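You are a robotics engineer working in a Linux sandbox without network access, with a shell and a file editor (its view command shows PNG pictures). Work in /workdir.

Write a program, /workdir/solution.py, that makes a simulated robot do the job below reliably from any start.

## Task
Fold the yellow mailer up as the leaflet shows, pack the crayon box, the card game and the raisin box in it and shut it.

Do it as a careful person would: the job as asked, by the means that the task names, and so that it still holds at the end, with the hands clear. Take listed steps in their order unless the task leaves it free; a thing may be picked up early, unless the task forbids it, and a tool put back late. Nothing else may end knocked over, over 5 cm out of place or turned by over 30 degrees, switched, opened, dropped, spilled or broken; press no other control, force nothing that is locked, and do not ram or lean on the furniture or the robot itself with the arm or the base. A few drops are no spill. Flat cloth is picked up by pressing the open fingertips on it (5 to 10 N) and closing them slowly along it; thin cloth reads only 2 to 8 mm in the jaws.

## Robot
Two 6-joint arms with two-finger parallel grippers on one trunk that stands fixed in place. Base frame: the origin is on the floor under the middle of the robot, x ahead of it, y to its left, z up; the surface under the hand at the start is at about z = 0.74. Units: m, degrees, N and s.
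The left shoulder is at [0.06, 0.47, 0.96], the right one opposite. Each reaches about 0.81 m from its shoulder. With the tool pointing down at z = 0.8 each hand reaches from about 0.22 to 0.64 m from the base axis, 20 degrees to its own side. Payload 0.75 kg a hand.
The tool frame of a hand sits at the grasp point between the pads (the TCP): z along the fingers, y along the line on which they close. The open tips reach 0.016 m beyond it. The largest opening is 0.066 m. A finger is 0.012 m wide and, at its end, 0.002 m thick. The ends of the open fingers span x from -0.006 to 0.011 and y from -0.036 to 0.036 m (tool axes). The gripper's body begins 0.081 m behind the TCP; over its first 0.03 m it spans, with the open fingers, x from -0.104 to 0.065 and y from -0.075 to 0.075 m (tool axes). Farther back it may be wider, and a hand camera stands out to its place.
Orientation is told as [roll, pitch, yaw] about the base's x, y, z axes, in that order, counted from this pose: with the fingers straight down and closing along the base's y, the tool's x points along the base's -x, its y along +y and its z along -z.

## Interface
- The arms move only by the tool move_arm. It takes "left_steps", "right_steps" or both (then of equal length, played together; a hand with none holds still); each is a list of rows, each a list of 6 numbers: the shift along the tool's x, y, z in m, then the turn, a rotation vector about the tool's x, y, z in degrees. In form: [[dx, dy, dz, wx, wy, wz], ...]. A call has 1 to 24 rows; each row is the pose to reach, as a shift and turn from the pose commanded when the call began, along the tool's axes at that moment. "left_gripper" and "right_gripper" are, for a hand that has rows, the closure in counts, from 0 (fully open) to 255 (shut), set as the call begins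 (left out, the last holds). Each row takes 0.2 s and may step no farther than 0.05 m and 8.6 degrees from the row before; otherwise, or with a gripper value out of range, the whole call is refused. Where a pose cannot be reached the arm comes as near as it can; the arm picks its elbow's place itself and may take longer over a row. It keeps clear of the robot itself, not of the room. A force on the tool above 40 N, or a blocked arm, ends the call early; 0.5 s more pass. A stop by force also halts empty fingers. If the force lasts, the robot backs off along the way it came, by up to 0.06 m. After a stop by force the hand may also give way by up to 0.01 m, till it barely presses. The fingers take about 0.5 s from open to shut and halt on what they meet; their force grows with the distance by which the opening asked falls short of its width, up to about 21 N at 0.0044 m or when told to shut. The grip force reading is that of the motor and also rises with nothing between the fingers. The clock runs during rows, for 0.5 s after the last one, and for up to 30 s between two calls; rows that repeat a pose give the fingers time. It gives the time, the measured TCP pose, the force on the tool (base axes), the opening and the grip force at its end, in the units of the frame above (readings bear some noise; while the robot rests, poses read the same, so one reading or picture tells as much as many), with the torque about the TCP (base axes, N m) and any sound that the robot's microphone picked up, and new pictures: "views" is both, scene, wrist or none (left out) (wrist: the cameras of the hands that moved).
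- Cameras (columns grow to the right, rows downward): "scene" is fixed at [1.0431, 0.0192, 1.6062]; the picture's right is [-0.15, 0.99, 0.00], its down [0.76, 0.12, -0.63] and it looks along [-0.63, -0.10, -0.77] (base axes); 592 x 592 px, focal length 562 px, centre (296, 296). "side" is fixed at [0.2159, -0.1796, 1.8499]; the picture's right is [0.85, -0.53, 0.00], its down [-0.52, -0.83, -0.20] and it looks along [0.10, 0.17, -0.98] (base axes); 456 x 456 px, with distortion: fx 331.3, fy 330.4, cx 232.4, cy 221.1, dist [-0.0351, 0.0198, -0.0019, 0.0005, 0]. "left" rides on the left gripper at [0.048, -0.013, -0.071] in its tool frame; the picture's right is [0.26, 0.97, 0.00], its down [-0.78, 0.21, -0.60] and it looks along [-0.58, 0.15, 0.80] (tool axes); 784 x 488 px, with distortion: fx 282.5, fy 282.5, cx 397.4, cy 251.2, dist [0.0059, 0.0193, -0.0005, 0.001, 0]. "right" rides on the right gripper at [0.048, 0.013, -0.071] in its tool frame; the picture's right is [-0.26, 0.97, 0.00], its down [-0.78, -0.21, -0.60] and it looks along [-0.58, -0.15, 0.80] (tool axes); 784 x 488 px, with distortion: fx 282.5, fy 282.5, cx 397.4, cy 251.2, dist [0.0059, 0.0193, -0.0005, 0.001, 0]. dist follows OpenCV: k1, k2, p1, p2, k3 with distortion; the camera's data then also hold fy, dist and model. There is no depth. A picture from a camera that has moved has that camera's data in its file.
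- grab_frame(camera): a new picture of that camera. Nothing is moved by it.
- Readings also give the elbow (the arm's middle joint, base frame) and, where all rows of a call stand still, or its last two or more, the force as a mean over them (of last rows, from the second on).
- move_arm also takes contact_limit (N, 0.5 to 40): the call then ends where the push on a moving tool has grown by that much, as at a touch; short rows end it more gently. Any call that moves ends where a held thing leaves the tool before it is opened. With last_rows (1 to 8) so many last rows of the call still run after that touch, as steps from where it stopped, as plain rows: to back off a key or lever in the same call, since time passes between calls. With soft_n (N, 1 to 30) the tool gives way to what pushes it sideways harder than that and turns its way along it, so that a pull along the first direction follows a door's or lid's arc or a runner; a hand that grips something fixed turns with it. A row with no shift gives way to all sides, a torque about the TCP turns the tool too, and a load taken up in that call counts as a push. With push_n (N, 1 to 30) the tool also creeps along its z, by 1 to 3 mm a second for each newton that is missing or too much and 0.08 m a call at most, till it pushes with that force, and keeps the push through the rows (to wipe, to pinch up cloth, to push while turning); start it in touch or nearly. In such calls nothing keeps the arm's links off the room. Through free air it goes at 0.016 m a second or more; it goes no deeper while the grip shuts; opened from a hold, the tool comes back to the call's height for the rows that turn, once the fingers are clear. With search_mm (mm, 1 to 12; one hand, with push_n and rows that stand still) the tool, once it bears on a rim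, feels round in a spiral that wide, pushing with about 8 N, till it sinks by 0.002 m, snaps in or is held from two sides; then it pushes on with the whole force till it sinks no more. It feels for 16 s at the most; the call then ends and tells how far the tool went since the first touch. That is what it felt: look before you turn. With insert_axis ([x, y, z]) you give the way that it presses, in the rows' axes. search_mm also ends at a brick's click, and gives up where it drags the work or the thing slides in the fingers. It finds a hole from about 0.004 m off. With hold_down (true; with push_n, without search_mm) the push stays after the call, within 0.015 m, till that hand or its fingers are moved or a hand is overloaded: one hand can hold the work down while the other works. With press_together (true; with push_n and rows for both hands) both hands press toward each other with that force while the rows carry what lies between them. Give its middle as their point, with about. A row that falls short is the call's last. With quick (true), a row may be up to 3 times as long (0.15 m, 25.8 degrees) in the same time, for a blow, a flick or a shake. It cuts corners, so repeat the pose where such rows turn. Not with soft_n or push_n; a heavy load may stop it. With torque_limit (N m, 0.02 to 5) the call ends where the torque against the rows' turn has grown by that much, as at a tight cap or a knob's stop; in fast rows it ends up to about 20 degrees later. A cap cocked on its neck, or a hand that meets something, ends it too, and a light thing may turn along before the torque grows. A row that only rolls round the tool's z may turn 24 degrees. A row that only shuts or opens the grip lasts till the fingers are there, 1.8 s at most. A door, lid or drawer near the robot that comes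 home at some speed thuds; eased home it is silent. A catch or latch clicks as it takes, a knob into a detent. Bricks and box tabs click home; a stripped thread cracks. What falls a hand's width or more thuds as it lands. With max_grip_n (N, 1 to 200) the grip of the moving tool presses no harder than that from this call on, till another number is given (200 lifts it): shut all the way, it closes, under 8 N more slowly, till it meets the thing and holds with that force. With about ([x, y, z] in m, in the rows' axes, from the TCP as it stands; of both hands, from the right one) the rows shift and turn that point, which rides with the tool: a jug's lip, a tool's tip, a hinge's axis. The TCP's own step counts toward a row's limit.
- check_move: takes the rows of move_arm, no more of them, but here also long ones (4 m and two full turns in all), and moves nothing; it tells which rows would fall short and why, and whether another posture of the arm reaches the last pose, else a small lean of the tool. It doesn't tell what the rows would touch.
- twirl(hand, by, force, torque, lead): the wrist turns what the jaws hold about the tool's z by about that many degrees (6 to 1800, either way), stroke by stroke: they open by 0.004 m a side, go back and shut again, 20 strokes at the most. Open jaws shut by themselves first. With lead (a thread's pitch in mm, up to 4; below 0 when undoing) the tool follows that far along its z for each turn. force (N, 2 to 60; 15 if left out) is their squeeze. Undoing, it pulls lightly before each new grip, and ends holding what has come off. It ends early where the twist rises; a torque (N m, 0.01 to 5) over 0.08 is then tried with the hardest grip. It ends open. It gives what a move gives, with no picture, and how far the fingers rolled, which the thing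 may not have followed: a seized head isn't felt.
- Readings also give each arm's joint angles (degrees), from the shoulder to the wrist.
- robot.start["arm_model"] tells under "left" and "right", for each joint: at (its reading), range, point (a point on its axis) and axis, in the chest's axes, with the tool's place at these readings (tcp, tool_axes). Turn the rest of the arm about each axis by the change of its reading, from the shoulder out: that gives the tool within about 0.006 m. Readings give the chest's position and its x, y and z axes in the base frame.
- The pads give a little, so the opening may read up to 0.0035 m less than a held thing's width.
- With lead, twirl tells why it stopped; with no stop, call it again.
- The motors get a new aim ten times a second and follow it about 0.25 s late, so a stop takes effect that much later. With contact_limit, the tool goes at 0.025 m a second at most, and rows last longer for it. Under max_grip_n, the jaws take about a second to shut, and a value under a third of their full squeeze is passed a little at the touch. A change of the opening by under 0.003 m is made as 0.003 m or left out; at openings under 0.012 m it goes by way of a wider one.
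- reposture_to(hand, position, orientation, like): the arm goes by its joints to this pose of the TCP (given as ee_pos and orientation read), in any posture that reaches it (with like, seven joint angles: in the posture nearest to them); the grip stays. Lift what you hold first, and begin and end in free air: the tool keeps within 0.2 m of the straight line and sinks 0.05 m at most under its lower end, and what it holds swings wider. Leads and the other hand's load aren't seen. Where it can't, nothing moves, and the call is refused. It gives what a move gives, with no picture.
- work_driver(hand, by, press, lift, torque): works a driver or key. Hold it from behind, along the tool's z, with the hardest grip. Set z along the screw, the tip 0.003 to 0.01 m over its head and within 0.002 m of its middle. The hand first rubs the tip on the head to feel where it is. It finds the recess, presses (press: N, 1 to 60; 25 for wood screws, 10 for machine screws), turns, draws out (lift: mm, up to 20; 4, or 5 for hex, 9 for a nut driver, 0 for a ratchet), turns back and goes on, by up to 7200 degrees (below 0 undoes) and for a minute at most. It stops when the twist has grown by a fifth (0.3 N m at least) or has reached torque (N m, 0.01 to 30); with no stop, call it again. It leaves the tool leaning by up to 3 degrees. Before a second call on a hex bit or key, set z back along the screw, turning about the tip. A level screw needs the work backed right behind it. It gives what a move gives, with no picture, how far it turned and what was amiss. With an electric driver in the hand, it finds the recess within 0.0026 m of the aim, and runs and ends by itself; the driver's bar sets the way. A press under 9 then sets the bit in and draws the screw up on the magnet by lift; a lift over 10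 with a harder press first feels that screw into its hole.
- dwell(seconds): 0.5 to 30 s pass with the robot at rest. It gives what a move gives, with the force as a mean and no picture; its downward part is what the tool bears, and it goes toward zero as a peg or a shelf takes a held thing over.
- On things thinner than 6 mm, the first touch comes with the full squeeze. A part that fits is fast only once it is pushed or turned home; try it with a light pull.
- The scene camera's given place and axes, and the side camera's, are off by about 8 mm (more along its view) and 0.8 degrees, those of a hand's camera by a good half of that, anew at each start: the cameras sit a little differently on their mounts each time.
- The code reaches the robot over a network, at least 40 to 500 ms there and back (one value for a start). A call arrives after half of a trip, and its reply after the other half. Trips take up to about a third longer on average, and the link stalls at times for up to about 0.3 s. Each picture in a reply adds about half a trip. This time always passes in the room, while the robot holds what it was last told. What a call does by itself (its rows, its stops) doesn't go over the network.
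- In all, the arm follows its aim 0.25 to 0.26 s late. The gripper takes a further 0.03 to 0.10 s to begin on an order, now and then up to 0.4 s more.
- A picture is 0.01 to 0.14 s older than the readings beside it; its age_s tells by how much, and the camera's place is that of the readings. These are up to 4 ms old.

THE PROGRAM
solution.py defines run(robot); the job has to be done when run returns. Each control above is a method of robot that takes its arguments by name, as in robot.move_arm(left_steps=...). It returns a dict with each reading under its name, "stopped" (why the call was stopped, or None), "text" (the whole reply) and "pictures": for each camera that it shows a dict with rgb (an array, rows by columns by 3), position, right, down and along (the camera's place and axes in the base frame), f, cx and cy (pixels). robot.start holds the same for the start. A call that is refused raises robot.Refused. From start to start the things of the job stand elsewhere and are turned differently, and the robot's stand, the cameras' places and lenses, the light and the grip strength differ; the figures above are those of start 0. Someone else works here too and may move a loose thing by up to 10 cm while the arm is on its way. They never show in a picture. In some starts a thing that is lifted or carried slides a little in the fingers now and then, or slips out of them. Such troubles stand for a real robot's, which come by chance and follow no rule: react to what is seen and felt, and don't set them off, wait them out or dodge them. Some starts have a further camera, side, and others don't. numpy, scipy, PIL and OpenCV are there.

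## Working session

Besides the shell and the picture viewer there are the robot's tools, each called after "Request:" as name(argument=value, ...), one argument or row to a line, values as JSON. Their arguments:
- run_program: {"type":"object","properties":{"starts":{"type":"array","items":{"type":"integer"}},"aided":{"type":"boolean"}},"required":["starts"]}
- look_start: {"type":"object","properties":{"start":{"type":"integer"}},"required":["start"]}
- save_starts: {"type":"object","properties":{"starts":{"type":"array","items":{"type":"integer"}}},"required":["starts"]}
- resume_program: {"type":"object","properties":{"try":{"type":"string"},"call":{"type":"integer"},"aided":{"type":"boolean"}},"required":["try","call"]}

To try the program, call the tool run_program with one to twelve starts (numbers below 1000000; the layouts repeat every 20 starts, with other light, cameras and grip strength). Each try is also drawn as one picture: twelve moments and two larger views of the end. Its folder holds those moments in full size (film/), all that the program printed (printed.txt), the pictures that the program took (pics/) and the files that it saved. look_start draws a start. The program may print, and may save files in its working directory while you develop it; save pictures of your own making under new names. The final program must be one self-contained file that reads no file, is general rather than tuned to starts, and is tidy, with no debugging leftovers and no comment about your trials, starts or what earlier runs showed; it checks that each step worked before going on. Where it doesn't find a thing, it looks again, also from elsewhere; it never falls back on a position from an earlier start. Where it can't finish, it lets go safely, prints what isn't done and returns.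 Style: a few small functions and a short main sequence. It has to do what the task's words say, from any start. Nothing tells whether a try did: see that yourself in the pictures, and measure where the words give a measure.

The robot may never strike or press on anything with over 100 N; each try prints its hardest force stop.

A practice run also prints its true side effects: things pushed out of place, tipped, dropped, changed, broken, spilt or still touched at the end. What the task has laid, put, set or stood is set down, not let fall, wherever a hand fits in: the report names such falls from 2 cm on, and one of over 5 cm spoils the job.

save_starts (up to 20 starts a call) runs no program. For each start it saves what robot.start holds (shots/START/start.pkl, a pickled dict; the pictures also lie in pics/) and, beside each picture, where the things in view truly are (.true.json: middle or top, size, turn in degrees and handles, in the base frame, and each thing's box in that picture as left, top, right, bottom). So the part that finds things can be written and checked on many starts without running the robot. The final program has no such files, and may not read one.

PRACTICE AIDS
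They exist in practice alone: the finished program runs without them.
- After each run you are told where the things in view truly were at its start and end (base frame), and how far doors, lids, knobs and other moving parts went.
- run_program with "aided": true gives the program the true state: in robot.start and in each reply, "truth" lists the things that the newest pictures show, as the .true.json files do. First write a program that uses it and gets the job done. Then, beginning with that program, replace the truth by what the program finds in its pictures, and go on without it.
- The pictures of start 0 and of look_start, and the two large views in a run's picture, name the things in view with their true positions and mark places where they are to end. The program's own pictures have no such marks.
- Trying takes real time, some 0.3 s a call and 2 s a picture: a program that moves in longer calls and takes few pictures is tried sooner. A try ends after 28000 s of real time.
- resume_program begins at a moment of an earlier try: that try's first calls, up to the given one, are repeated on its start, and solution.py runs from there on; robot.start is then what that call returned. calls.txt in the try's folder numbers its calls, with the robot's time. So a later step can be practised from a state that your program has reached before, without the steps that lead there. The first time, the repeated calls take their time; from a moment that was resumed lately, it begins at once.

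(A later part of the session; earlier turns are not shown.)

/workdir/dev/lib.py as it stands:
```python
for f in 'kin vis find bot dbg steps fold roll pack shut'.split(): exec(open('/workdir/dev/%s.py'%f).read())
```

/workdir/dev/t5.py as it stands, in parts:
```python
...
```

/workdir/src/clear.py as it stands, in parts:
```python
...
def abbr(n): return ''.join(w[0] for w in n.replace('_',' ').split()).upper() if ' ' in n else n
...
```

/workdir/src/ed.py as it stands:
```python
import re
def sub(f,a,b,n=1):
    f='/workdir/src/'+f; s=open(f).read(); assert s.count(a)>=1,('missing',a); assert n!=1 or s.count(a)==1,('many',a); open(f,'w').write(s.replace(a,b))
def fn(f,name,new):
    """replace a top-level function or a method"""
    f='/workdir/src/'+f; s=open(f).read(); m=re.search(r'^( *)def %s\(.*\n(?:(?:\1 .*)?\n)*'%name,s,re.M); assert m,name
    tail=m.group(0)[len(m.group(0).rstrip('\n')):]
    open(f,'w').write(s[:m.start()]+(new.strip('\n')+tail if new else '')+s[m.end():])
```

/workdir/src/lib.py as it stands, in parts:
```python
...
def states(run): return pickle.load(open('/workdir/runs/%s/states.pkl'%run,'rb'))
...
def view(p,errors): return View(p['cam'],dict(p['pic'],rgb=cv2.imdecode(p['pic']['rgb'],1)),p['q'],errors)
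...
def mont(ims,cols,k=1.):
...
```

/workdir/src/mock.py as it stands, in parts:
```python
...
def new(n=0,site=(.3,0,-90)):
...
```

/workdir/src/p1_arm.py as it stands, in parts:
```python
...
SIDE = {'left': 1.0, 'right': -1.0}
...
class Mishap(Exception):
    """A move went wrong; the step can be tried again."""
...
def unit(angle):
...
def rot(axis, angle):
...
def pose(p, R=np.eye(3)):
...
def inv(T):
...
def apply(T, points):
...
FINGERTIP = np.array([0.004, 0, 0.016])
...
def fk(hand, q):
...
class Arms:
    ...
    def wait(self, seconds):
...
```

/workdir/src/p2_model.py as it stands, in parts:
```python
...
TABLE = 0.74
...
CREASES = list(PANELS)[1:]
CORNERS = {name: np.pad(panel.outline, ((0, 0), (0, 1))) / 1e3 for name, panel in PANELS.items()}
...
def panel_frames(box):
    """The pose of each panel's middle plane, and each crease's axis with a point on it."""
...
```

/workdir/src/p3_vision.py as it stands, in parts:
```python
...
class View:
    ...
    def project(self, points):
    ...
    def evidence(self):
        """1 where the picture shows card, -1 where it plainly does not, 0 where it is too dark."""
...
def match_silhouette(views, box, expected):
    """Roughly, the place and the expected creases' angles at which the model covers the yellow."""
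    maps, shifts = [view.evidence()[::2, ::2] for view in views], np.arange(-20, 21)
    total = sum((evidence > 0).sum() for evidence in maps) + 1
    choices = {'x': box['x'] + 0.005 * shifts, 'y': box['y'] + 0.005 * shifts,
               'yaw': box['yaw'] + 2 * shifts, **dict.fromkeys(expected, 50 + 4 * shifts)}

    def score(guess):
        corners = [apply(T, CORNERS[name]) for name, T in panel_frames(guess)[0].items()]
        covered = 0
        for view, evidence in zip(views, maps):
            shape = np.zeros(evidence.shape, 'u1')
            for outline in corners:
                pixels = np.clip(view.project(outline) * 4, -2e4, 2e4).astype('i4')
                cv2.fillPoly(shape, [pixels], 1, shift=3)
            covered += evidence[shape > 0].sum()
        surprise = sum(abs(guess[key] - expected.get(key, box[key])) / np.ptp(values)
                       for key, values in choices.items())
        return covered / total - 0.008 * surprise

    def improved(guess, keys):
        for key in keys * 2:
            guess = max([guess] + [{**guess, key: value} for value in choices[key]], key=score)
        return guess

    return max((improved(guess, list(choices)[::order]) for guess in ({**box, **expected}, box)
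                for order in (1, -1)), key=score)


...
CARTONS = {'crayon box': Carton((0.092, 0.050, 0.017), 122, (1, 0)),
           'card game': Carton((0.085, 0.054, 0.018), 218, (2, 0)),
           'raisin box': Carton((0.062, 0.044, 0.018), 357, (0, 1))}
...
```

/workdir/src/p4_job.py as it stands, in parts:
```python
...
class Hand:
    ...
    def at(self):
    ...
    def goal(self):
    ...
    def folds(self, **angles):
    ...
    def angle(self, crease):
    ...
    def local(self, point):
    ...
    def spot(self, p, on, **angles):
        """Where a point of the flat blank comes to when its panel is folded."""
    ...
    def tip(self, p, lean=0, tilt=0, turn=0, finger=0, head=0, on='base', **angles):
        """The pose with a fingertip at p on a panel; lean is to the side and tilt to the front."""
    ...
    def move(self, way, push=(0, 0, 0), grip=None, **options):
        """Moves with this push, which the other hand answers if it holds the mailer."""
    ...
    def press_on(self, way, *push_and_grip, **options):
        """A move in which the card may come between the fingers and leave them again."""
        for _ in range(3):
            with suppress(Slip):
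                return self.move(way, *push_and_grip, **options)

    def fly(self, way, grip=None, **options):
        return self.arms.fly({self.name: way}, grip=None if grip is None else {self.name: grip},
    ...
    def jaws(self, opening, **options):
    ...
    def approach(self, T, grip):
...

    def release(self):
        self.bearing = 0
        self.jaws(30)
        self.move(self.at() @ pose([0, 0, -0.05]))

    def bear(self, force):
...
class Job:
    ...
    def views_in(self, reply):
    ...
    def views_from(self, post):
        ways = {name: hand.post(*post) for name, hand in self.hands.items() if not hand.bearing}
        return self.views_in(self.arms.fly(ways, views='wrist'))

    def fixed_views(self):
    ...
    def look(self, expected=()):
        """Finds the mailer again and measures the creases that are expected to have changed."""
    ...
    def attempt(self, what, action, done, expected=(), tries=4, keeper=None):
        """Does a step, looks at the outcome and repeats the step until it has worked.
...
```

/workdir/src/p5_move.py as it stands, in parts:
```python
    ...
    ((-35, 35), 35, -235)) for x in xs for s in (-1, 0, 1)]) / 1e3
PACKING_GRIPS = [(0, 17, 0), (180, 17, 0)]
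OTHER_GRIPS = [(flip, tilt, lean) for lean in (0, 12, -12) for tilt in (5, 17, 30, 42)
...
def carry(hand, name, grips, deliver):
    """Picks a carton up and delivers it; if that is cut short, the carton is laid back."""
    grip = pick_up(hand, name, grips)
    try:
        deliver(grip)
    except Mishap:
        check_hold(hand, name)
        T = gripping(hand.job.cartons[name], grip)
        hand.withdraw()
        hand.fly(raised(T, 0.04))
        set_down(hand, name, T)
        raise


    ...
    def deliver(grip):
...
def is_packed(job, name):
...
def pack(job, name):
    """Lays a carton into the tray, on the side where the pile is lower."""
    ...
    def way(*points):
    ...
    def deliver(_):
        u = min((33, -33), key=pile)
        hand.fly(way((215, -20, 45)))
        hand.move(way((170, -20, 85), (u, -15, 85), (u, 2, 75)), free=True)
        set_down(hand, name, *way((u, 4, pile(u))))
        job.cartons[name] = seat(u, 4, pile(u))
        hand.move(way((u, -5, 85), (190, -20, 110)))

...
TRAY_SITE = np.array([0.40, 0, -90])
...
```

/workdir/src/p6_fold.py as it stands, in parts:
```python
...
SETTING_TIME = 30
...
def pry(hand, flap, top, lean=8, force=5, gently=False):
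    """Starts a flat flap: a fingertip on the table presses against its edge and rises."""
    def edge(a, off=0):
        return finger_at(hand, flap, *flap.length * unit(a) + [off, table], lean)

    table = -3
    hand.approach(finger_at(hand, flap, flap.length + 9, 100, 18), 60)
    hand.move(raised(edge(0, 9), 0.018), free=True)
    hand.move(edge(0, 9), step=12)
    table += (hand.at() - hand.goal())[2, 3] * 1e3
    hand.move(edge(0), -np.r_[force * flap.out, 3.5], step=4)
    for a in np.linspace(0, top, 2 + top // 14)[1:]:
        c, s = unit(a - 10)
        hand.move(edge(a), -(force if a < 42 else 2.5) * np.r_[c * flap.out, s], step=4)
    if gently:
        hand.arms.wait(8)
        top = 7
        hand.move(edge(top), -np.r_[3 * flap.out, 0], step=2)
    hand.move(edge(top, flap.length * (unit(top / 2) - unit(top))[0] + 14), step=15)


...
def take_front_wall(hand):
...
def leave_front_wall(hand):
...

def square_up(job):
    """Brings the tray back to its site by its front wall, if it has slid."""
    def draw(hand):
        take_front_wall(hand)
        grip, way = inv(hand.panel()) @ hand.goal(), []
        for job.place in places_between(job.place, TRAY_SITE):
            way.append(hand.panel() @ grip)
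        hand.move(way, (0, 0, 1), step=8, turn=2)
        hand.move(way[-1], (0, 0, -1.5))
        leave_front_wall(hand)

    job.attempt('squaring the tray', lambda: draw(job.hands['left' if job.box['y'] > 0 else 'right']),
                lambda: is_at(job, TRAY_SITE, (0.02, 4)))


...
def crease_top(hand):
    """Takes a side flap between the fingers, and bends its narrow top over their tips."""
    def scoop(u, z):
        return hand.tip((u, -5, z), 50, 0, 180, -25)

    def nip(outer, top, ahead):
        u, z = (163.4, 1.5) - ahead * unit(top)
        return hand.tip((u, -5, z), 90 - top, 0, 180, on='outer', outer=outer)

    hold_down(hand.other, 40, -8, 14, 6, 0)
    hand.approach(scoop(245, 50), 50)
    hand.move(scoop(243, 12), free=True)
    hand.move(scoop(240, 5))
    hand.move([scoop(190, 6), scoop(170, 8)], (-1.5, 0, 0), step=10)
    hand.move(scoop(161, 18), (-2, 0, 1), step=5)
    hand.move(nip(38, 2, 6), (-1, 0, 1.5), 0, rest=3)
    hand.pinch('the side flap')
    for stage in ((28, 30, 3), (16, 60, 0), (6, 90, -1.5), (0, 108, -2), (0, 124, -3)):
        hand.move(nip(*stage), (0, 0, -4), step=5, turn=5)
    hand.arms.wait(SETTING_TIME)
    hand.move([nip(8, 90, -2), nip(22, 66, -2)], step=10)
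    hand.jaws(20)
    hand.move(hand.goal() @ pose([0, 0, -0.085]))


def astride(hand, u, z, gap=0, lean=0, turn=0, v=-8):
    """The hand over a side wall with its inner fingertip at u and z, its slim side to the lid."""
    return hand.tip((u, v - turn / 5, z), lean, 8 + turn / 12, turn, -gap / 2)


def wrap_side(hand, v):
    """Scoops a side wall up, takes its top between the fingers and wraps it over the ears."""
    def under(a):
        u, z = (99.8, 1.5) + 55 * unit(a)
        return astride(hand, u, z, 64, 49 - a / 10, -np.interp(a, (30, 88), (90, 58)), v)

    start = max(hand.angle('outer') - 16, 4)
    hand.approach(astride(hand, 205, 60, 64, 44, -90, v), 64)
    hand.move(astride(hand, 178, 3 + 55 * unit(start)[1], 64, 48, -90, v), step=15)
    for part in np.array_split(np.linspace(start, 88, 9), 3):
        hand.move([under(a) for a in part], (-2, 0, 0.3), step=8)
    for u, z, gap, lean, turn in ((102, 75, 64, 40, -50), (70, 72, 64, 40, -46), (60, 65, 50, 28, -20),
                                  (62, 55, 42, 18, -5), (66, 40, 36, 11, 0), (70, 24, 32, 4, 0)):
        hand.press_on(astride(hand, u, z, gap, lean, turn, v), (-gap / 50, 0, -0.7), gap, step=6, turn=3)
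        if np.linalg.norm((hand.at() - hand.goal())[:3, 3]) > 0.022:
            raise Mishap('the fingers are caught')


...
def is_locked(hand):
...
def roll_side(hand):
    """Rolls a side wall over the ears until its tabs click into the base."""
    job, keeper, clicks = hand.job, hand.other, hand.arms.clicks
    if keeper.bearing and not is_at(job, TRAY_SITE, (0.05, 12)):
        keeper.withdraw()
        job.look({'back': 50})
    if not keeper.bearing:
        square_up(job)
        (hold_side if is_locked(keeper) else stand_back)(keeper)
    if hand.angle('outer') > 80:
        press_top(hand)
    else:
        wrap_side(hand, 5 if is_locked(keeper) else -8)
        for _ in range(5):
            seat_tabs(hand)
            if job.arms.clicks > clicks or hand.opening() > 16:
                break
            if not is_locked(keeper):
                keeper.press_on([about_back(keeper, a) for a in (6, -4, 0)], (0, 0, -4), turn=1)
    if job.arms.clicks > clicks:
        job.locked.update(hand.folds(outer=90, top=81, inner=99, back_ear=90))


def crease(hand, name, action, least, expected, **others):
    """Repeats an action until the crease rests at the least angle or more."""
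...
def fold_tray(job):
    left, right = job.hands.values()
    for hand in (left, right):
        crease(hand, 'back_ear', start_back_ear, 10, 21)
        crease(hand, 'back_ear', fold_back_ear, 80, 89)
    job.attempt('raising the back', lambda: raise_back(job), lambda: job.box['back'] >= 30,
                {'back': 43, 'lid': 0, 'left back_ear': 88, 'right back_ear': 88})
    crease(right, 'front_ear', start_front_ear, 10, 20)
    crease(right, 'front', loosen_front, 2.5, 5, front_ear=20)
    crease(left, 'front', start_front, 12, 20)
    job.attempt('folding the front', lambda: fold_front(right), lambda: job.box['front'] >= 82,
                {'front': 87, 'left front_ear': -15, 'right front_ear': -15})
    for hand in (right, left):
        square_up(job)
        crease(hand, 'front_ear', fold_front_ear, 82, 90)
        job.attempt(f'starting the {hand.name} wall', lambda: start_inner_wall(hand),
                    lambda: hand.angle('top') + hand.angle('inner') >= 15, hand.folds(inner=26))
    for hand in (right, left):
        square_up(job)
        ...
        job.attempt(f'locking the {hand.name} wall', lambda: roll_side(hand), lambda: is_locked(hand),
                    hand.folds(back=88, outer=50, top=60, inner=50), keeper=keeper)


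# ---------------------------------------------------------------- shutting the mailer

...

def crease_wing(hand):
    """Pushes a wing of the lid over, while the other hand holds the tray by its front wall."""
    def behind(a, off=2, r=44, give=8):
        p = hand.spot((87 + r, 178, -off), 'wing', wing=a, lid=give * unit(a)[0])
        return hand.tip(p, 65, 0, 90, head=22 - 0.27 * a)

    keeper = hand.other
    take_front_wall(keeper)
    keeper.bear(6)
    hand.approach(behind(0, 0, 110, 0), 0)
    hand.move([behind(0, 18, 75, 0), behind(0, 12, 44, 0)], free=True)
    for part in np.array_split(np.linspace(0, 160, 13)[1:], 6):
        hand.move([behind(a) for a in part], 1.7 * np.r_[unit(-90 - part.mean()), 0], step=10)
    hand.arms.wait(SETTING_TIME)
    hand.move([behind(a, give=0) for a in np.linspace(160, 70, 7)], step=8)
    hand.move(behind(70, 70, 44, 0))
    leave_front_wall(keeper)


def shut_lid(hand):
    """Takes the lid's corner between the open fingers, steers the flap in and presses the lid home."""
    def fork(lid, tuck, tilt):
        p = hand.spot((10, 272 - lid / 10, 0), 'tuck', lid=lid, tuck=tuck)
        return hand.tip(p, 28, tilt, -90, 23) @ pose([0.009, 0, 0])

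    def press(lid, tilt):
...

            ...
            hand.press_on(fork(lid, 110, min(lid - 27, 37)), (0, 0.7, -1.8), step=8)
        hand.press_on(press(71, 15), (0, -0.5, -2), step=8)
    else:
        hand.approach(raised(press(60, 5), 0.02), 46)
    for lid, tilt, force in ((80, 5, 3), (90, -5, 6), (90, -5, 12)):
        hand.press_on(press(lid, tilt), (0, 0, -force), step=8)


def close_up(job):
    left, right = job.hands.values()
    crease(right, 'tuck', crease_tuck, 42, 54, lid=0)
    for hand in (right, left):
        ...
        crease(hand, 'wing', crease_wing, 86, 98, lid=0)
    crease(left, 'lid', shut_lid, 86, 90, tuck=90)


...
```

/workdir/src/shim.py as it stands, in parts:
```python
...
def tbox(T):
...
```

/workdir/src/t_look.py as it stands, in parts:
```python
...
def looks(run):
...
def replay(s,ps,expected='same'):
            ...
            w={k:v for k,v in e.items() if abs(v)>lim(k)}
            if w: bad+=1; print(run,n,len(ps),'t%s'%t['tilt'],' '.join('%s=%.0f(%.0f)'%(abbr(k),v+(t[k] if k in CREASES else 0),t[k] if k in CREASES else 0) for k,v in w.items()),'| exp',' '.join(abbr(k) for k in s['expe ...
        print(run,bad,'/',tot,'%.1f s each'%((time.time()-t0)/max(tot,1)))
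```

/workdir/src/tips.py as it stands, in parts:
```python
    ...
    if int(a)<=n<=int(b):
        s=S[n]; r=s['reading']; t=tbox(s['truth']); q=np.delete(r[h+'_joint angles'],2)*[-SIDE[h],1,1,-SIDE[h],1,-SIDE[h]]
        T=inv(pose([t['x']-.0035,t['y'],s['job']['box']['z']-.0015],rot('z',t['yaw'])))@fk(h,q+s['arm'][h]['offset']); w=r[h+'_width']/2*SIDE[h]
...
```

```bash
cd /workdir/src && sed -n '1,/^def match_sil/p' p3_vision.py
```

```text
# ---------------------------------------------------------------- seeing the mailer

CELL = 0.005
CELLS = np.moveaxis(np.mgrid[-20:180, -140:140, :1][..., 0], 0, -1) * CELL + [0, 0, TABLE + 0.003]
NEARBY = np.moveaxis(np.mgrid[-62:63, -62:63, :1][..., 0], 0, -1) * CELL
# Likely errors of a camera's mount (mm, degrees) and, for a hand's camera, of the arm's joints.
HAND_CAMERA_ERROR = np.array([4, 4, 4, 0.5, 0.5, 0.5, 0.5, 0.3, 0.3, 1.5, 1.5, 1.5])
FIXED_CAMERA_ERROR = np.array([8, 8, 12, 0.8, 0.8, 0.8])


def cell_of(points):
    index = np.round((np.asarray(points)[..., :2] - CELLS[0, 0, :2]) / CELL).astype(int)
    return tuple(np.moveaxis(np.clip(index, 0, np.array(CELLS.shape[:2]) - 1), -1, 0))


def grown(cells, margin):
    size = 2 * round(margin / CELL) + 1
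    return cv2.dilate(cells.astype('f4'), cv2.getStructuringElement(cv2.MORPH_ELLIPSE, (size, size)))


def axes_of(cells, x, y, yaw):
    """How far cells lie along the two axes of a frame at this place."""
    return np.moveaxis((cells - [x, y, 0]) @ rot('z', yaw), -1, 0)[:2]


def blank_cells(x, y, yaw):
    return panel_at((CELLS - [x, y, 0]) @ rot('z', yaw)) >= 0


def sample(image, pixels):
    return map_coordinates(image, [pixels[..., 1], pixels[..., 0]], order=1)


def is_card(yellow, light, limit=0.17):
    """Card is yellow in step with its brightness, until it pales from overexposure."""
    return yellow > limit * np.interp(light, (0, 490, 765), (30, 520, 200))


class View:
    """An undistorted picture with its camera."""

    def __init__(self, name, picture, joints, errors):
        self.name, self.joints = name, joints
        self.lens = np.array([[picture['f'], 0, picture['cx'] - 0.5],
                              [0, picture.get('fy', picture['f']), picture['cy'] - 0.5], [0, 0, 1]])
        rgb = cv2.undistort(np.ascontiguousarray(picture['rgb']), self.lens,
                            np.array(picture.get('dist', [0] * 5), float))
        self.rgb = cv2.GaussianBlur(rgb.astype('f4'), (0, 0), 0.7)
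        self.yellow, self.light = self.rgb[..., :2].min(-1) - self.rgb[..., 2], self.rgb.sum(-1)
        U, _, V = np.linalg.svd(np.array([picture['right'], picture['down'], picture['along']]).T)
        self.told = pose(picture['position'], U @ V)
        self.correct(errors)

    def correct(self, errors):
        error = errors[self.name]
        self.camera = self.told @ pose(error[:3] / 1e3, from_rotvec(error[3:6]))
        if self.joints is not None:
            read, true = fk(self.name, self.joints), fk(self.name, self.joints + error[6:])
            self.camera = true @ inv(read) @ self.camera
        self.eye, self.axes = self.camera[:3, 3], self.camera[:3, :3]

    def project(self, points):
        seen = (points - self.eye) @ self.axes @ self.lens.T
        return seen[..., :2] / np.maximum(seen[..., 2:], 1e-3)

    def rays(self, pixels):
        return np.c_[pixels, np.ones(len(pixels))] @ np.linalg.inv(self.lens).T @ self.axes.T

    def shows(self, points):
        pixels, corner = self.project(points), np.array(self.light.shape[::-1]) - 5
        ahead = (points - self.eye) @ self.axes[:, 2] > 0.03
        return ahead & (pixels > 5).all(-1) & (pixels < corner).all(-1)

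    def evidence(self):
        """1 where the picture shows card, -1 where it plainly does not, 0 where it is too dark."""
        card = is_card(self.yellow, self.light)
        bare = ~card & (self.light > (0.75 * np.median(self.light[card]) if card.any() else 200))
        return card.astype('f4') - bare


def meets_card(view, frames, pixels):
    rays, met = view.rays(pixels), np.zeros(len(pixels), bool)
    for i, T in enumerate(frames.values()):
        eye, ray = apply(inv(T), view.eye), rays @ T[:3, :3]
        far = -eye[2] / (ray[:, 2] + 1e-12)
        met |= (far > 0) & (panel_at(eye + far[:, None] * ray) == i)
    return met


def yellow_end(view, pixels, normals, reach):
    """How many pixels along these normals the yellow ends, and where such an end is found."""
    half = np.ceil(1.5 * reach.max(initial=0)) + 6
    along = np.arange(-half, half + 0.1, 0.5)
    lines = pixels[:, None] + along[None, :, None] * normals[:, None]
    yellow, light = sample(view.yellow, lines), sample(view.light, lines)
    along, fall, reach = along[7:-7], yellow[:, 5:-9] - yellow[:, 9:-5], reach[:, None]
    ends = (is_card(yellow, light)[:, :-14] & ~is_card(yellow, light, 0.12)[:, 14:]
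            & (light[:, 14:] > 0.55 * light[:, :-14]) & (fall > 8) & (np.abs(along) < 1.5 * reach))
    best = along[np.argmax(fall * ends * np.exp(-0.5 * (along / reach)**2), 1)]
    weight = np.maximum(fall, 0)**2 * (np.abs(along - best[:, None]) < 1.6)
    return (weight * along).sum(1) / (weight.sum(1) + 1e-9), ends.any(1)


def outline_misses(view, frames, reach):
    """Points of the model's silhouette, their normals, misses (mm), pixels per mm and panels."""
    T = np.array(list(frames.values()))[EDGE_PANEL]
    points = np.einsum('nij,nj->ni', T[:, :3, :3], EDGE_POINT) + T[:, :3, 3]
    outward, up = np.einsum('nij,nj->ni', T[:, :3, :3], EDGE_OUTWARD), T[:, :3, 2]
    normals = np.cross(np.cross(up, outward), points - view.eye)
    normals *= (np.sign((normals * outward).sum(1)) / np.linalg.norm(normals, axis=1))[:, None]
    points = points + up * HALF_CARD * np.sign((normals * up).sum(1))[:, None]
    pixels, across = view.project(points), normals @ view.axes[:, :2]
    across /= np.linalg.norm(across, axis=1)[:, None] + 1e-12
    scale = ((view.project(points + normals / 1e3) - pixels) * across).sum(1)
    i = np.flatnonzero(view.shows(points))
    for beyond in (0, reach / 2):
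        i = i[~meets_card(view, frames, pixels[i] + (3 + beyond * scale[i, None]) * across[i])]
    miss, found = yellow_end(view, pixels[i], across[i], np.clip(reach * scale[i], 2.5, 28))
    i = i[found]
    return points[i], normals[i], miss[found] / scale[i], scale[i], EDGE_PANEL[i]


def fit_outline(views, box, spread, errors, tune=(), reaches=(12, 8, 5, 3, 3)):
    """Fits the entries of box named in spread, and the errors of the cameras named in tune."""
    box, keys = dict(box), list(spread)
    start, units = np.array([box[k] for k in keys]), [1e-3 if len(k) == 1 else 1 for k in keys]
    ends = np.cumsum([len(keys)] + [len(errors[camera]) for camera in tune])
    slots = {camera: slice(*ends[i:i + 2]) for i, camera in enumerate(tune)}
    prior = np.concatenate([list(spread.values())] + [
        HAND_CAMERA_ERROR if camera in HANDS else FIXED_CAMERA_ERROR for camera in tune])**-2.0
    change = np.concatenate([np.zeros(len(keys))] + [errors[camera] for camera in tune])
    for reach in reaches:
        frames, hinges = panel_frames(box)
        normal, pull = np.diag(prior), -prior * change
        for view in views:
            view.correct(errors)
            points, normals, miss, scale, panel = outline_misses(view, frames, reach)
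            of_box, of_camera = outline_slopes(view, frames, hinges, points, normals, panel)
            slopes = np.zeros((len(points), len(change)))
            slopes[:, :len(keys)] = np.transpose([of_box[k] for k in keys])
            if view.name in tune:
                slopes[:, slots[view.name]] = of_camera
            noise = (0.6 / scale)**2 + 0.36 + (reach / 6)**2
            weight = 0.2 / (noise + miss**2 / 2.25)
            shake = of_camera[:, :6]  # each picture has a small error of its own
            own = shake.T * weight @ shake + np.diag(np.repeat([0.4, 0.08], 3)**-2)
            weighted = slopes.T * weight
            weighted -= weighted @ shake @ np.linalg.solve(own, shake.T * weight)
            normal, pull = normal + weighted @ slopes, pull + weighted @ miss
        change = change + np.linalg.solve(normal, pull)
        box.update(zip(keys, start + change[:len(keys)] * units))
        errors.update({camera: change[slot] for camera, slot in slots.items()})
    return box


def outline_slopes(view, frames, hinges, points, normals, panel):
    """How far silhouette points move (mm) per mm or degree of the mailer and of the camera."""
    def turned(axis, point):
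        return (np.cross(axis, points - point) * normals).sum(1) * np.radians(1e3)

    of_box = {crease: turned(*hinges[crease]) * CARRIES[crease][panel] for crease in CREASES}
    of_box.update(zip('xyz', normals.T), yaw=turned([0, 0, 1], frames['base'][:3, 3]))
    pivots = [(axis, view.eye) for axis in view.axes.T]
    if view.joints is not None:
        _, joint_points, joint_axes = chain(view.name, view.joints)
        pivots += zip(joint_axes, joint_points)
    return of_box, -np.column_stack([normals @ view.axes] + [turned(*pivot) for pivot in pivots])


def match_silhouette(views, box, expected):
```

```bash
cd /workdir/src && cat > t2.py <<'EOF'
from t_look import *
for run in sys.argv[1:]:
    run=run.replace('_','_start'); mine=None; out=[]
    for n,s,ps in looks(run):
        e=s['expected'] or {}
        if not('left top' in s['job']['locked'] and (mine or 'tuck' in e)): continue
        s['job']['locked'].update(front=89.5,back=90)
        if mine: s['before']={k:mine[k] if old[k]==v else v for k,v in s['before'].items()}
        old=s['job']['box']; j=replay(s,ps); mine=j.box; t=tbox(s['truth'])
        out.append('%d:'%n+' '.join('%s=%.0f(%.0f)'%(abbr(k),mine[k],t[k]) for k in CREASES if k in e or abs(mine[k]-t[k])>6)+' dx%.0f'%((mine['x']-t['x'])*1e3))
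    print(run,' | '.join(out),flush=True)
EOF
(python t2.py 085_8 085_1 085_10 > /tmp/a.txt &  python t2.py 085_15 085_14 083_20 083_9 >/tmp/b.txt; wait); cat /tmp/a.txt /tmp/b.txt; for s in 10 14 15 1; do grep -E "shut_lid" ../runs/085_start$s/trace.txt | grep -v approach| sed -n '8,14p' | sed -E 's/ (cray|card|rais)\[.*//; s/press_on:4<shut_lid//; s/STOP.*/STOP/' | tr '\n' ' '; echo; done
```

```text
085_start8 550:lid=4(1) tuck=56(55) dx-1 | 563: dx-2 | 589:lid=3(1) RW=23(21) dx-2 | 602: dx-1 | 628:lid=3(1) LW=21(20) dx-2 | 654:lid=3(1) LW=22(21) dx-2
085_start1 596:lid=3(1) tuck=54(54) RW=0(-7) dx-5 | 609:RW=0(-7) dx-5 | 635:lid=3(1) RW=24(21) dx-6 | 660:lid=3(1) RW=118(24) dx-5 | 686:lid=-2(-1) RW=102(96) dx-5 | 699: dx-5 | 725:lid=3(1) LW=26(24) dx-6 | 750:lid=-3(-1) LW=99(97) dx-5 | 769:lid=86(91) tuck=89(88) dx-6 | 778:lid=86(92) tuck=89(88) dx-6
085_start10 571:lid=3(1) tuck=55(54) dx-2 | 597:lid=-3(-1) RW=103(101) dx-2 | 623:lid=-2(-1) LW=99(96) dx-2 | 644:lid=85(91) tuck=88(88) dx-2 | 653:lid=85(92) tuck=88(88) dx-3 | 662:lid=85(92) tuck=88(88) dx-2 | 671:lid=85(92) tuck=88(88) dx-2
085_start15 588:lid=3(1) tuck=54(55) dx2 | 614:lid=-2(-1) RW=101(96) dx2 | 640:lid=-3(-1) LW=103(101) dx2 | 662:lid=85(91) tuck=88(88) dx1 | 671:lid=85(92) tuck=88(88) dx1 | 680:lid=85(92) tuck=87(88) dx1 | 689:lid=85(92) tuck=87(88) dx1
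085_start14 569:lid=4(1) tuck=56(56) dx-1 | 595:lid=-2(-1) RW=101(94) dx-1 | 621:lid=4(1) LW=32(31) RW=102(94) dx-2 | 647:lid=-2(-1) LW=100(98) RW=102(94) dx-2 | 668:lid=86(91) tuck=87(88) RW=101(94) dx-2 | 677:lid=87(92) tuck=87(88) RW=101(94) dx-2
083_start20 683:lid=3(1) tuck=57(54) dx-4 | 709:lid=-3(-1) RW=100(97) dx-3 | 735:lid=-3(-1) LW=101(100) dx-3 | 756:lid=50(49) tuck=55(57) dx-4 | 774:lid=55(53) tuck=54(57) dx-4 | 792:lid=55(54) tuck=54(57) dx-4 | 810:lid=56(54) tuck=53(56) dx-3
083_start9 635:lid=3(1) tuck=55(54) dx-4 | 661:lid=-3(-1) RW=95(94) dx-3 | 687:lid=-3(-1) LW=98(98) dx-4 | 705:lid=92(91) tuck=84(88) dx-3
633 :15  l[8,-1,-2] | lid=58 tuck=112 @407,-1,-88,t0 634 :15  l[7,-2,-3] | lid=66 tuck=108 @408,-1,-88,t0 635 :16  l[5,0,3] | lid=69 tuck=104 @408,0,-88,t0 635 STOP 636 :16  l[-1,0,5] |  @407,0,-88,t0 637 :20  l[0,2,4] | lid=78 tuck=99  638 :20  l[1,2,1] | lid=91 tuck=88 @407,1,-88,t0 
657 :15  l[1,3,1] | lid=54 @407,7,-81,t0 658 :15  l[1,2,1] | lid=61 tuck=112 @409,6,-81,t0 659 :16  l[0,3,4] | lid=68 tuck=104 @409,7,-81,t0 659 STOP 660 :16  l[-2,1,6] |  @408,7,-81,t0 661 :20  l[0,1,4] | lid=79 tuck=99 @407,7,-81,t0 662 :20  l[2,0,0] | lid=91 tuck=88 @406,8,-81,t0 
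649 :15  l[0,1,1] | LW=100 650 :15  l[-1,5,8] | lid=43 @414,1,-86,t0 651 :15  l[-2,3,7] | lid=50 tuck=114 @414,0,-86,t0 652 :15  l[-3,3,8] | lid=56 @415,0,-86,t0 653 :16  l[-3,-1,6] | lid=68 tuck=104 @413,2,-86,t0 654 :20  l[-1,0,4] | lid=78 tuck=100 @412,2,-86,t0 655 :20  l[3,0,0] | lid=91 tuck=88 
760 :15  l[0,3,-1] | lid=57 @405,5,-85,t0 761 :15  l[0,5,1] | lid=62 tuck=113 @408,5,-85,t0 762 :16  l[1,-1,-2] | front=89 lid=76 tuck=101 @404,7,-84,t0 763 :20  l[1,1,-1] | lid=84 tuck=96 @403,7,-84,t0 764 :20  l[2,3,1] | lid=91 tuck=88  765 :20  l[3,2,0] |   772 :20  l[4,-1,-4] |   
```

```bash
cd /workdir/src && cat > t3.py <<'EOF'
from t_look import *
ims=[]
for a in sys.argv[1:]:
    run,N=a.replace('_','_start').split(':')
    for n,s,ps in looks(run):
        if n!=int(N): continue
        b=s['job']['box']; t=tbox(s['truth']); tb={**b,**{k:t[k] for k in CREASES}}
        for p in ps:
            v=view(p,s['job']['errors']); c=v.project(np.vstack([apply(T,CORNERS[n]) for n,T in panel_frames(tb)[0].items()])); lo=np.maximum(c.min(0)-15,0).astype(int); hi=(c.max(0)+15).astype(int)
            im=draw(v,tb)[lo[1]:hi[1],lo[0]:hi[0]]; ev=np.repeat((v.evidence()*120+128).astype('u1')[...,None],3,2)[lo[1]:hi[1],lo[0]:hi[0]]
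            im=np.vstack([im,ev]); k=min(300/im.shape[1],560/im.shape[0]); ims.append(cv2.resize(im,None,fx=k,fy=k))
        while len(ims)%4: ims.append(np.zeros((4,4,3),'u1'))
mont(ims,4)
EOF
python t3.py 085_1:660 085_10:653
```

```text
(no output)
```

View /workdir/v/a.png

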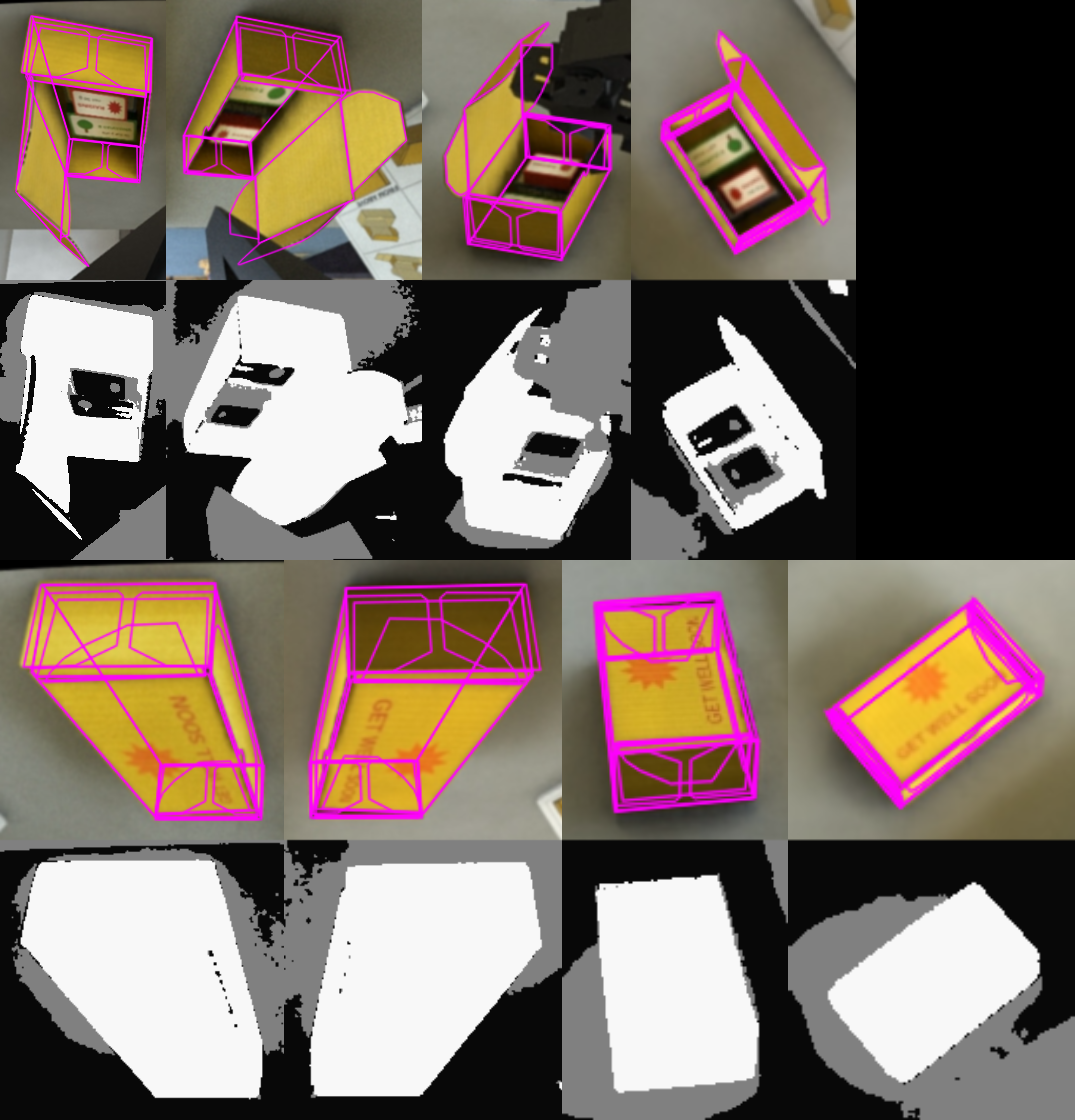

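```bash
cd /workdir/src && cat > t.py <<'EOF'
from lib import *
exec(open('shim.py').read().split('def who')[0])
for d in sorted(sum([glob.glob('../runs/%s_start*'%a) for a in sys.argv[1:]],[])):
    N=[(int(l.split()[0]),l) for l in open(d+'/trace.txt') if 'crease_wing:' in l.split()[1][:12] and 'STOP' not in l and ' l[' in l and ' r[' in l]
    if not N: continue
    S=states(d.split('/')[-1]); out=[]; last=0
    for n,l in N:
        if n not in S: continue
        s=S[n]; h='left' if s['bearing']['right'] else 'right'
        if n>last+3: out.append('\n%s %d %s b%.0f'%(d[8:].replace('start',''),n,h[0],s['job']['box']['back'])); k=0
        last=n; k+=1
        if k>6: continue
        r=s['reading']; t=tbox(s['truth']); q=np.delete(r[h+'_joint angles'],2)*[-SIDE[h],1,1,-SIDE[h],1,-SIDE[h]]
        T=inv(pose([t['x']-.0035,t['y'],s['job']['box']['z']-.0015],rot('z',t['yaw'])))@fk(h,q+s['arm'][h]['offset']); p=apply(T,FINGERTIP)*[-SIDE[h],1,1]*1e3
        give=np.radians(t['lid']*56+(t['tilt']+t['back']-90)*122); w=t[h+' wing']
        out.append('%3.0f:r%.0f,g%.0f'%(w,(p[:2]-[87,56.5-give])@unit(-w),give))
    print(' '.join(out),end='')
EOF
cp t.py wings.py; python wings.py 083 084 085
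```

```text
083_17 619 r b91  26:r46,g14  54:r40,g16  91:r41,g6 117:r47,g-0 140:r46,g-4 165:r42,g-6 
083_17 646 l b89  24:r42,g16  48:r39,g16  78:r34,g12 108:r45,g1 134:r44,g-4 162:r41,g-7
083_20 694 r b91  23:r44,g15  46:r39,g16  77:r36,g10 108:r42,g1 134:r42,g-4 162:r39,g-7 
083_20 720 l b88  20:r45,g14  46:r38,g14  75:r33,g9 110:r40,g-0 137:r40,g-5 167:r38,g-8
083_9 646 r b91  21:r45,g14  45:r41,g14  70:r33,g14 103:r40,g2 129:r40,g-3 157:r35,g-8 
083_9 672 l b89  21:r43,g14  41:r35,g16  70:r29,g14 108:r41,g0 136:r42,g-5 162:r40,g-8
084_2 559 r b90  25:r41,g15  50:r36,g14  83:r36,g7 110:r42,g0 135:r42,g-4 163:r43,g-7 
084_2 586 l b88  22:r46,g14  46:r39,g14  75:r30,g11 108:r38,g1 137:r38,g-4 164:r35,g-7
085_1 620 r b87  15:r43,g14  32:r37,g16  46:r23,g18  31:r4,g17  40:r-15,g17  41:r-35,g17 
085_1 645 r b87  30:r49,g4  43:r42,g9  50:r24,g16  32:r2,g19  38:r-17,g16  41:r-36,g15 
085_1 671 r b91  41:r51,g3  59:r51,g5  84:r47,g4 107:r48,g1 133:r45,g-4 160:r42,g-7 
085_1 710 l b88  16:r45,g15  36:r37,g17  52:r24,g17  33:r7,g18  39:r-14,g18  41:r-33,g17 
085_1 735 l b89  38:r53,g3  55:r50,g7  79:r41,g7 107:r43,g1 134:r41,g-4 162:r37,g-8
085_10 582 r b90  22:r51,g15  44:r44,g14  78:r33,g13 113:r40,g-0 138:r39,g-4 167:r34,g-7 
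085_10 608 l b89  21:r39,g14  44:r36,g14  70:r34,g9 102:r39,g2 129:r40,g-4 160:r38,g-9
085_14 580 r b92  27:r45,g14  53:r44,g13  80:r41,g7 106:r42,g1 131:r42,g-3 157:r40,g-7 
085_14 606 l b89  17:r41,g14  41:r37,g14  62:r23,g16  58:r6,g15  41:r-10,g12  52:r-25,g9 
085_14 632 l b91  41:r48,g3  60:r48,g3  81:r40,g5 110:r38,g3 135:r40,g-4 162:r39,g-7
085_15 599 r b91  25:r49,g14  50:r43,g14  79:r38,g8 107:r38,g1 134:r35,g-4 161:r33,g-7 
085_15 625 l b89  18:r35,g16  42:r28,g16  75:r20,g14 112:r39,g-0 138:r42,g-4 167:r45,g-7
085_8 574 r b85  13:r40,g12  26:r33,g14  33:r18,g16  29:r-1,g15  38:r-22,g15  39:r-40,g14 
085_8 613 l b83  11:r45,g11  20:r36,g15  22:r21,g16  29:r2,g17  34:r-24,g17  37:r-36,g10 
085_8 639 l b83  26:r44,g4  38:r35,g12  39:r20,g17  29:r1,g18  36:r-23,g18  40:r-37,g9
```

```bash
cd /workdir/src && cat > t.py <<'EOF'
from ed import *
P='p6_fold.py'
sub(P,"hand.move([nip(8, 90, -2), nip(22, 66, -2)], step=10)","hand.move([nip(12, 90, -2), nip(42, 66, -2)], (-0.5, 0, 1), step=8)\n    hand.move(nip(24, 66, -2), step=5)")
fn(P,'astride','''
def astride(hand, u, z, gap=0, lean=0, turn=0, v=-8):
    """The hand over a side wall with its inner fingertip at u and z, its slim side to the lid."""
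    return hand.tip((u, v - turn / 5, z), lean, np.interp(turn, (-90, -55), (0.5, 8)), turn, -gap / 2)
''')
sub(P,"def wrap_side(hand, v):","def wrap_side(hand, first_v, v):")
sub(P,"""        return astride(hand, u, z, 64, 49 - a / 10, -np.interp(a, (30, 88), (90, 58)), v)
""","""        turn, along = (np.interp(a, (30, 88), ends) for ends in ((-90, -58), (first_v, v)))
        return astride(hand, u, z, 64, 49 - a / 10, turn, along)
""")
sub(P,"205, 60, 64, 44, -90, v)","205, 60, 64, 44, -90, first_v)")
sub(P,"64, 48, -90, v)","64, 48, -90, first_v)")
sub(P,"""        wrap_side(hand, 5 if is_locked(keeper) else -8)
""","""        # A tray that is held by an ear only swings toward the front as it is pushed.
        wrap_side(hand, *((5, 5) if is_locked(keeper) else (-8, -13)))
""")
sub(P,"""keeper=keeper)
""","""keeper=keeper)
    job.locked.update(front=89.5, back=90)
    job.look()
""")
fn(P,'crease_wing','''
def crease_wing(hand):
    """Pushes a wing of the lid over, while the other hand holds the tray by its front wall."""
    def behind(a, off=2, r=44, give=0):
        lid = np.interp(a, (0, 55, 80, 107, 160), (0.8 * give, give, 0.7 * give, -1, -7)) * bool(give)
        p = hand.spot((87 + r, 178, -off), 'wing', wing=a, lid=lid)
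        return hand.tip(p, 65, 0, 90, head=22 - 0.27 * a)

    # The lid gives way to the push, and more so while the wing's crease is fresh.
    keeper, give = hand.other, 11 if hand.angle('wing') < 12 else 5
    take_front_wall(keeper)
    keeper.bear(6)
    hand.approach(behind(0, 0, 110), 0)
    hand.move([behind(0, 18, 75), behind(0, 12)], free=True)
    for part in np.array_split(np.linspace(0, 160, 13)[1:], 6):
        push = 1.7 * np.r_[unit(-90 - part.mean()), 0]
        hand.move([behind(a, give=give) for a in part], push, step=10)
        hand.check_free(17)
    hand.arms.wait(SETTING_TIME)
    hand.move([behind(a) for a in np.linspace(160, 70, 7)], step=8)
    hand.move(behind(70, 70))
    leave_front_wall(keeper)
''')
sub(P,"""        if np.linalg.norm((hand.at() - hand.goal())[:3, 3]) > 0.022:
            raise Mishap('the fingers are caught')
""","""        hand.check_free(22)
""")
sub('p4_job.py',"""    def release(self):
""","""    def lag(self):
        return (self.at() - self.goal())[:3, 3] * 1e3

    def check_free(self, most_lag):
        if np.linalg.norm(self.lag()) > most_lag:
            raise Mishap('the fingers are caught')

    def release(self):
""")
sub(P,"table += (hand.at() - hand.goal())[2, 3] * 1e3","table += hand.lag()[2]")
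sub(P,"""        hand.press_on(press(71, 15)""","""        hand.press_on(fork(68 + np.clip(hand.lag()[2], 0, 8) * 0.7, 110, 37), (0, 0.7, -1.8), step=5)
        hand.press_on(press(71, 15)""")
sub(P,"""        hand.press_on(press(lid, tilt), (0, 0, -force), step=8)
""","""        hand.press_on(press(lid, tilt), (0, 0, -force), step=8)
        if hand.lag()[2] > 98 - lid:
            hand.jaws(66)
            raise Mishap('the lid does not go down')
    hand.job.locked['tuck'] = 88
""")
sub(P,"""    crease(left, 'lid', shut_lid, 86, 90, tuck=90)
""","""    job.attempt('shutting the lid', lambda: shut_lid(left),
                lambda: 'tuck' in job.locked and job.box['lid'] >= 81, {'lid': 90, 'tuck': 55})
""")
sub(P,"""    square_up(job)
    for name in CARTONS:
        job.attempt(f'packing the {name}', lambda: pack(job, name), lambda: is_packed(job, name),
                    tries=5)
""","""    def pack_squarely():
        square_up(job)
        pack(job, name)

    for name in CARTONS:
        job.attempt(f'packing the {name}', pack_squarely, lambda: is_packed(job, name), tries=6)
""")
sub('p3_vision.py',"50 + 4 * shifts","36 + 3.3 * shifts")
sub('p4_job.py',"""        return self.views_in(self.arms.fly(ways, views='wrist'))
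""","""        with suppress(Slip):
            return self.views_in(self.arms.fly(ways, views='wrist'))
        return self.views_in(self.arms.fly(ways, views='wrist'))
""")
sub('p5_move.py',"""    try:
        deliver(grip)
""","""    try:
        if hand.angle('back') > 30:  # the wrist needs room to turn beside the upright lid
            out = max(0, TURNING_ROOM - hand.local(hand.goal()[:3, 3])[0]) / 1e3
            hand.move(pose([0, SIDE[hand.name] * out, 0]) @ hand.goal(), rest=0)
        deliver(grip)
""")
sub('p5_move.py',"""        hand.fly(way((215, -20, 45)))
        hand.move(way((170, -20, 85),""","""        hand.fly(way((TURNING_ROOM, -30, 45)))
        hand.move(way((215, -20, 45), (170, -20, 85),""")
sub('p5_move.py',"PACKING_GRIPS = [(0","TURNING_ROOM = 285\nPACKING_GRIPS = [(0")
EOF
python t.py && python mock.py 2>&1 | grep -E 'creasing|locking|squar|!!|wing|lid|box|game'
cat > t4.py <<'EOF'
from mock import *
rng=np.random.default_rng(0)
for i in range(60):
    j=new(0); j.place=TRAY_SITE+rng.uniform(-1,1,3)*[.015,.015,4]; j.box.update(front=90,back=90)
    for h in j.hands.values(): j.box.update(h.folds(outer=90,top=81,inner=99,back_ear=90,front_ear=90))
    x,y,a=rng.uniform(.25,.53),rng.uniform(.17,.45)*rng.choice([-1,1]),rng.uniform(0,180)
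    j.cartons={'raisin box':pose([x,y,TABLE],rot('z',a))}
    j.attempt('%.2f %.2f %.0f'%(x,y,a),lambda:pack(j,'raisin box'),None)
EOF
python t4.py | cut -c1-200
```

```text
folding the front | hold_down<fold_front<_attempt: l.d405~LBE=8 | bear<hold_down<fold_front: l.d405~LBE=8 | fold_front<_attempt: l.d405~LBE=8 hands=18 | swing<fold_front<_attempt: l.d405~LBE=8 hands=9 | withdraw<_attempt: l.d405~LBE=8
creasing the right wall | crease_top<_attempt: r.cam~RFE=2 hands=19
creasing the left wall | crease_top<_attempt: l.cam~LFE=2 hands=19
locking the right wall | press_on<wrap_side<roll_side: r.j5=7 r.cam~RI=6 | withdraw<_attempt: r.tip~RI=0 r.tip~RT=7
locking the left wall | press_on<wrap_side<roll_side: l.cam~LI=6 l.cam~LW=5 | withdraw<_attempt: l.tip~LI=0 l.tip~LT=7 r.tip~RFE=1 r.tip~RT=1
shutting the lid | press_on<shut_lid<_attempt: l.cam~tuck=2 l.rail~tuck=1 l.jump=-36 l.rail~LW=1
!! 0.48 0.17 154 there is no room to grip the raisin box [<FrameSummary file /workdir/src/p5_move.py, line 173 in pack>, <FrameSummary file /workdir/src/p5_move.py, line 127 in park>]
```

```bash
cd /workdir/src && cat > t.py <<'EOF'
from ed import *
P='p6_fold.py'
sub(P,"for lid, tilt, force in ((80, 5, 3), (90, -5, 6), (90, -5, 12)):","for lid, tilt, force, most_lag in ((80, 5, 3, 18), (90, -5, 6, 12), (90, -5, 12, 5)):")
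sub(P,"> 98 - lid:","> most_lag:")
EOF
python t.py; sed 's/^rng=/import mock; mock.TURNING_ROOM=215\nrng=/' t4.py > t5.py; python t5.py | cut -c1-120 | head -5;  sed 's/^rng=/import mock; mock.TURNING_ROOM=255\nrng=/' t4.py > t5.py; python t5.py | cut -c1-120 | head -5; ./mk dbg
```

```text
!! 0.48 0.17 154 there is no room to grip the raisin box [<FrameSummary file /workdir/src/p5_move.py, line 173 in pack>,
0.42 0.26 160 | deliver<carry<pack: l.d405~LW=2
0.35 0.20 167 | deliver<carry<pack: l.d405~LW=1
0.51 0.18 111 | deliver<carry<pack: l.rail~LW=3 l.d405~LW=3
0.43 -0.25 126 | deliver<carry<pack: r.d405~RW=1
!! 0.48 0.17 154 there is no room to grip the raisin box [<FrameSummary file /workdir/src/p5_move.py, line 173 in pack>,
```

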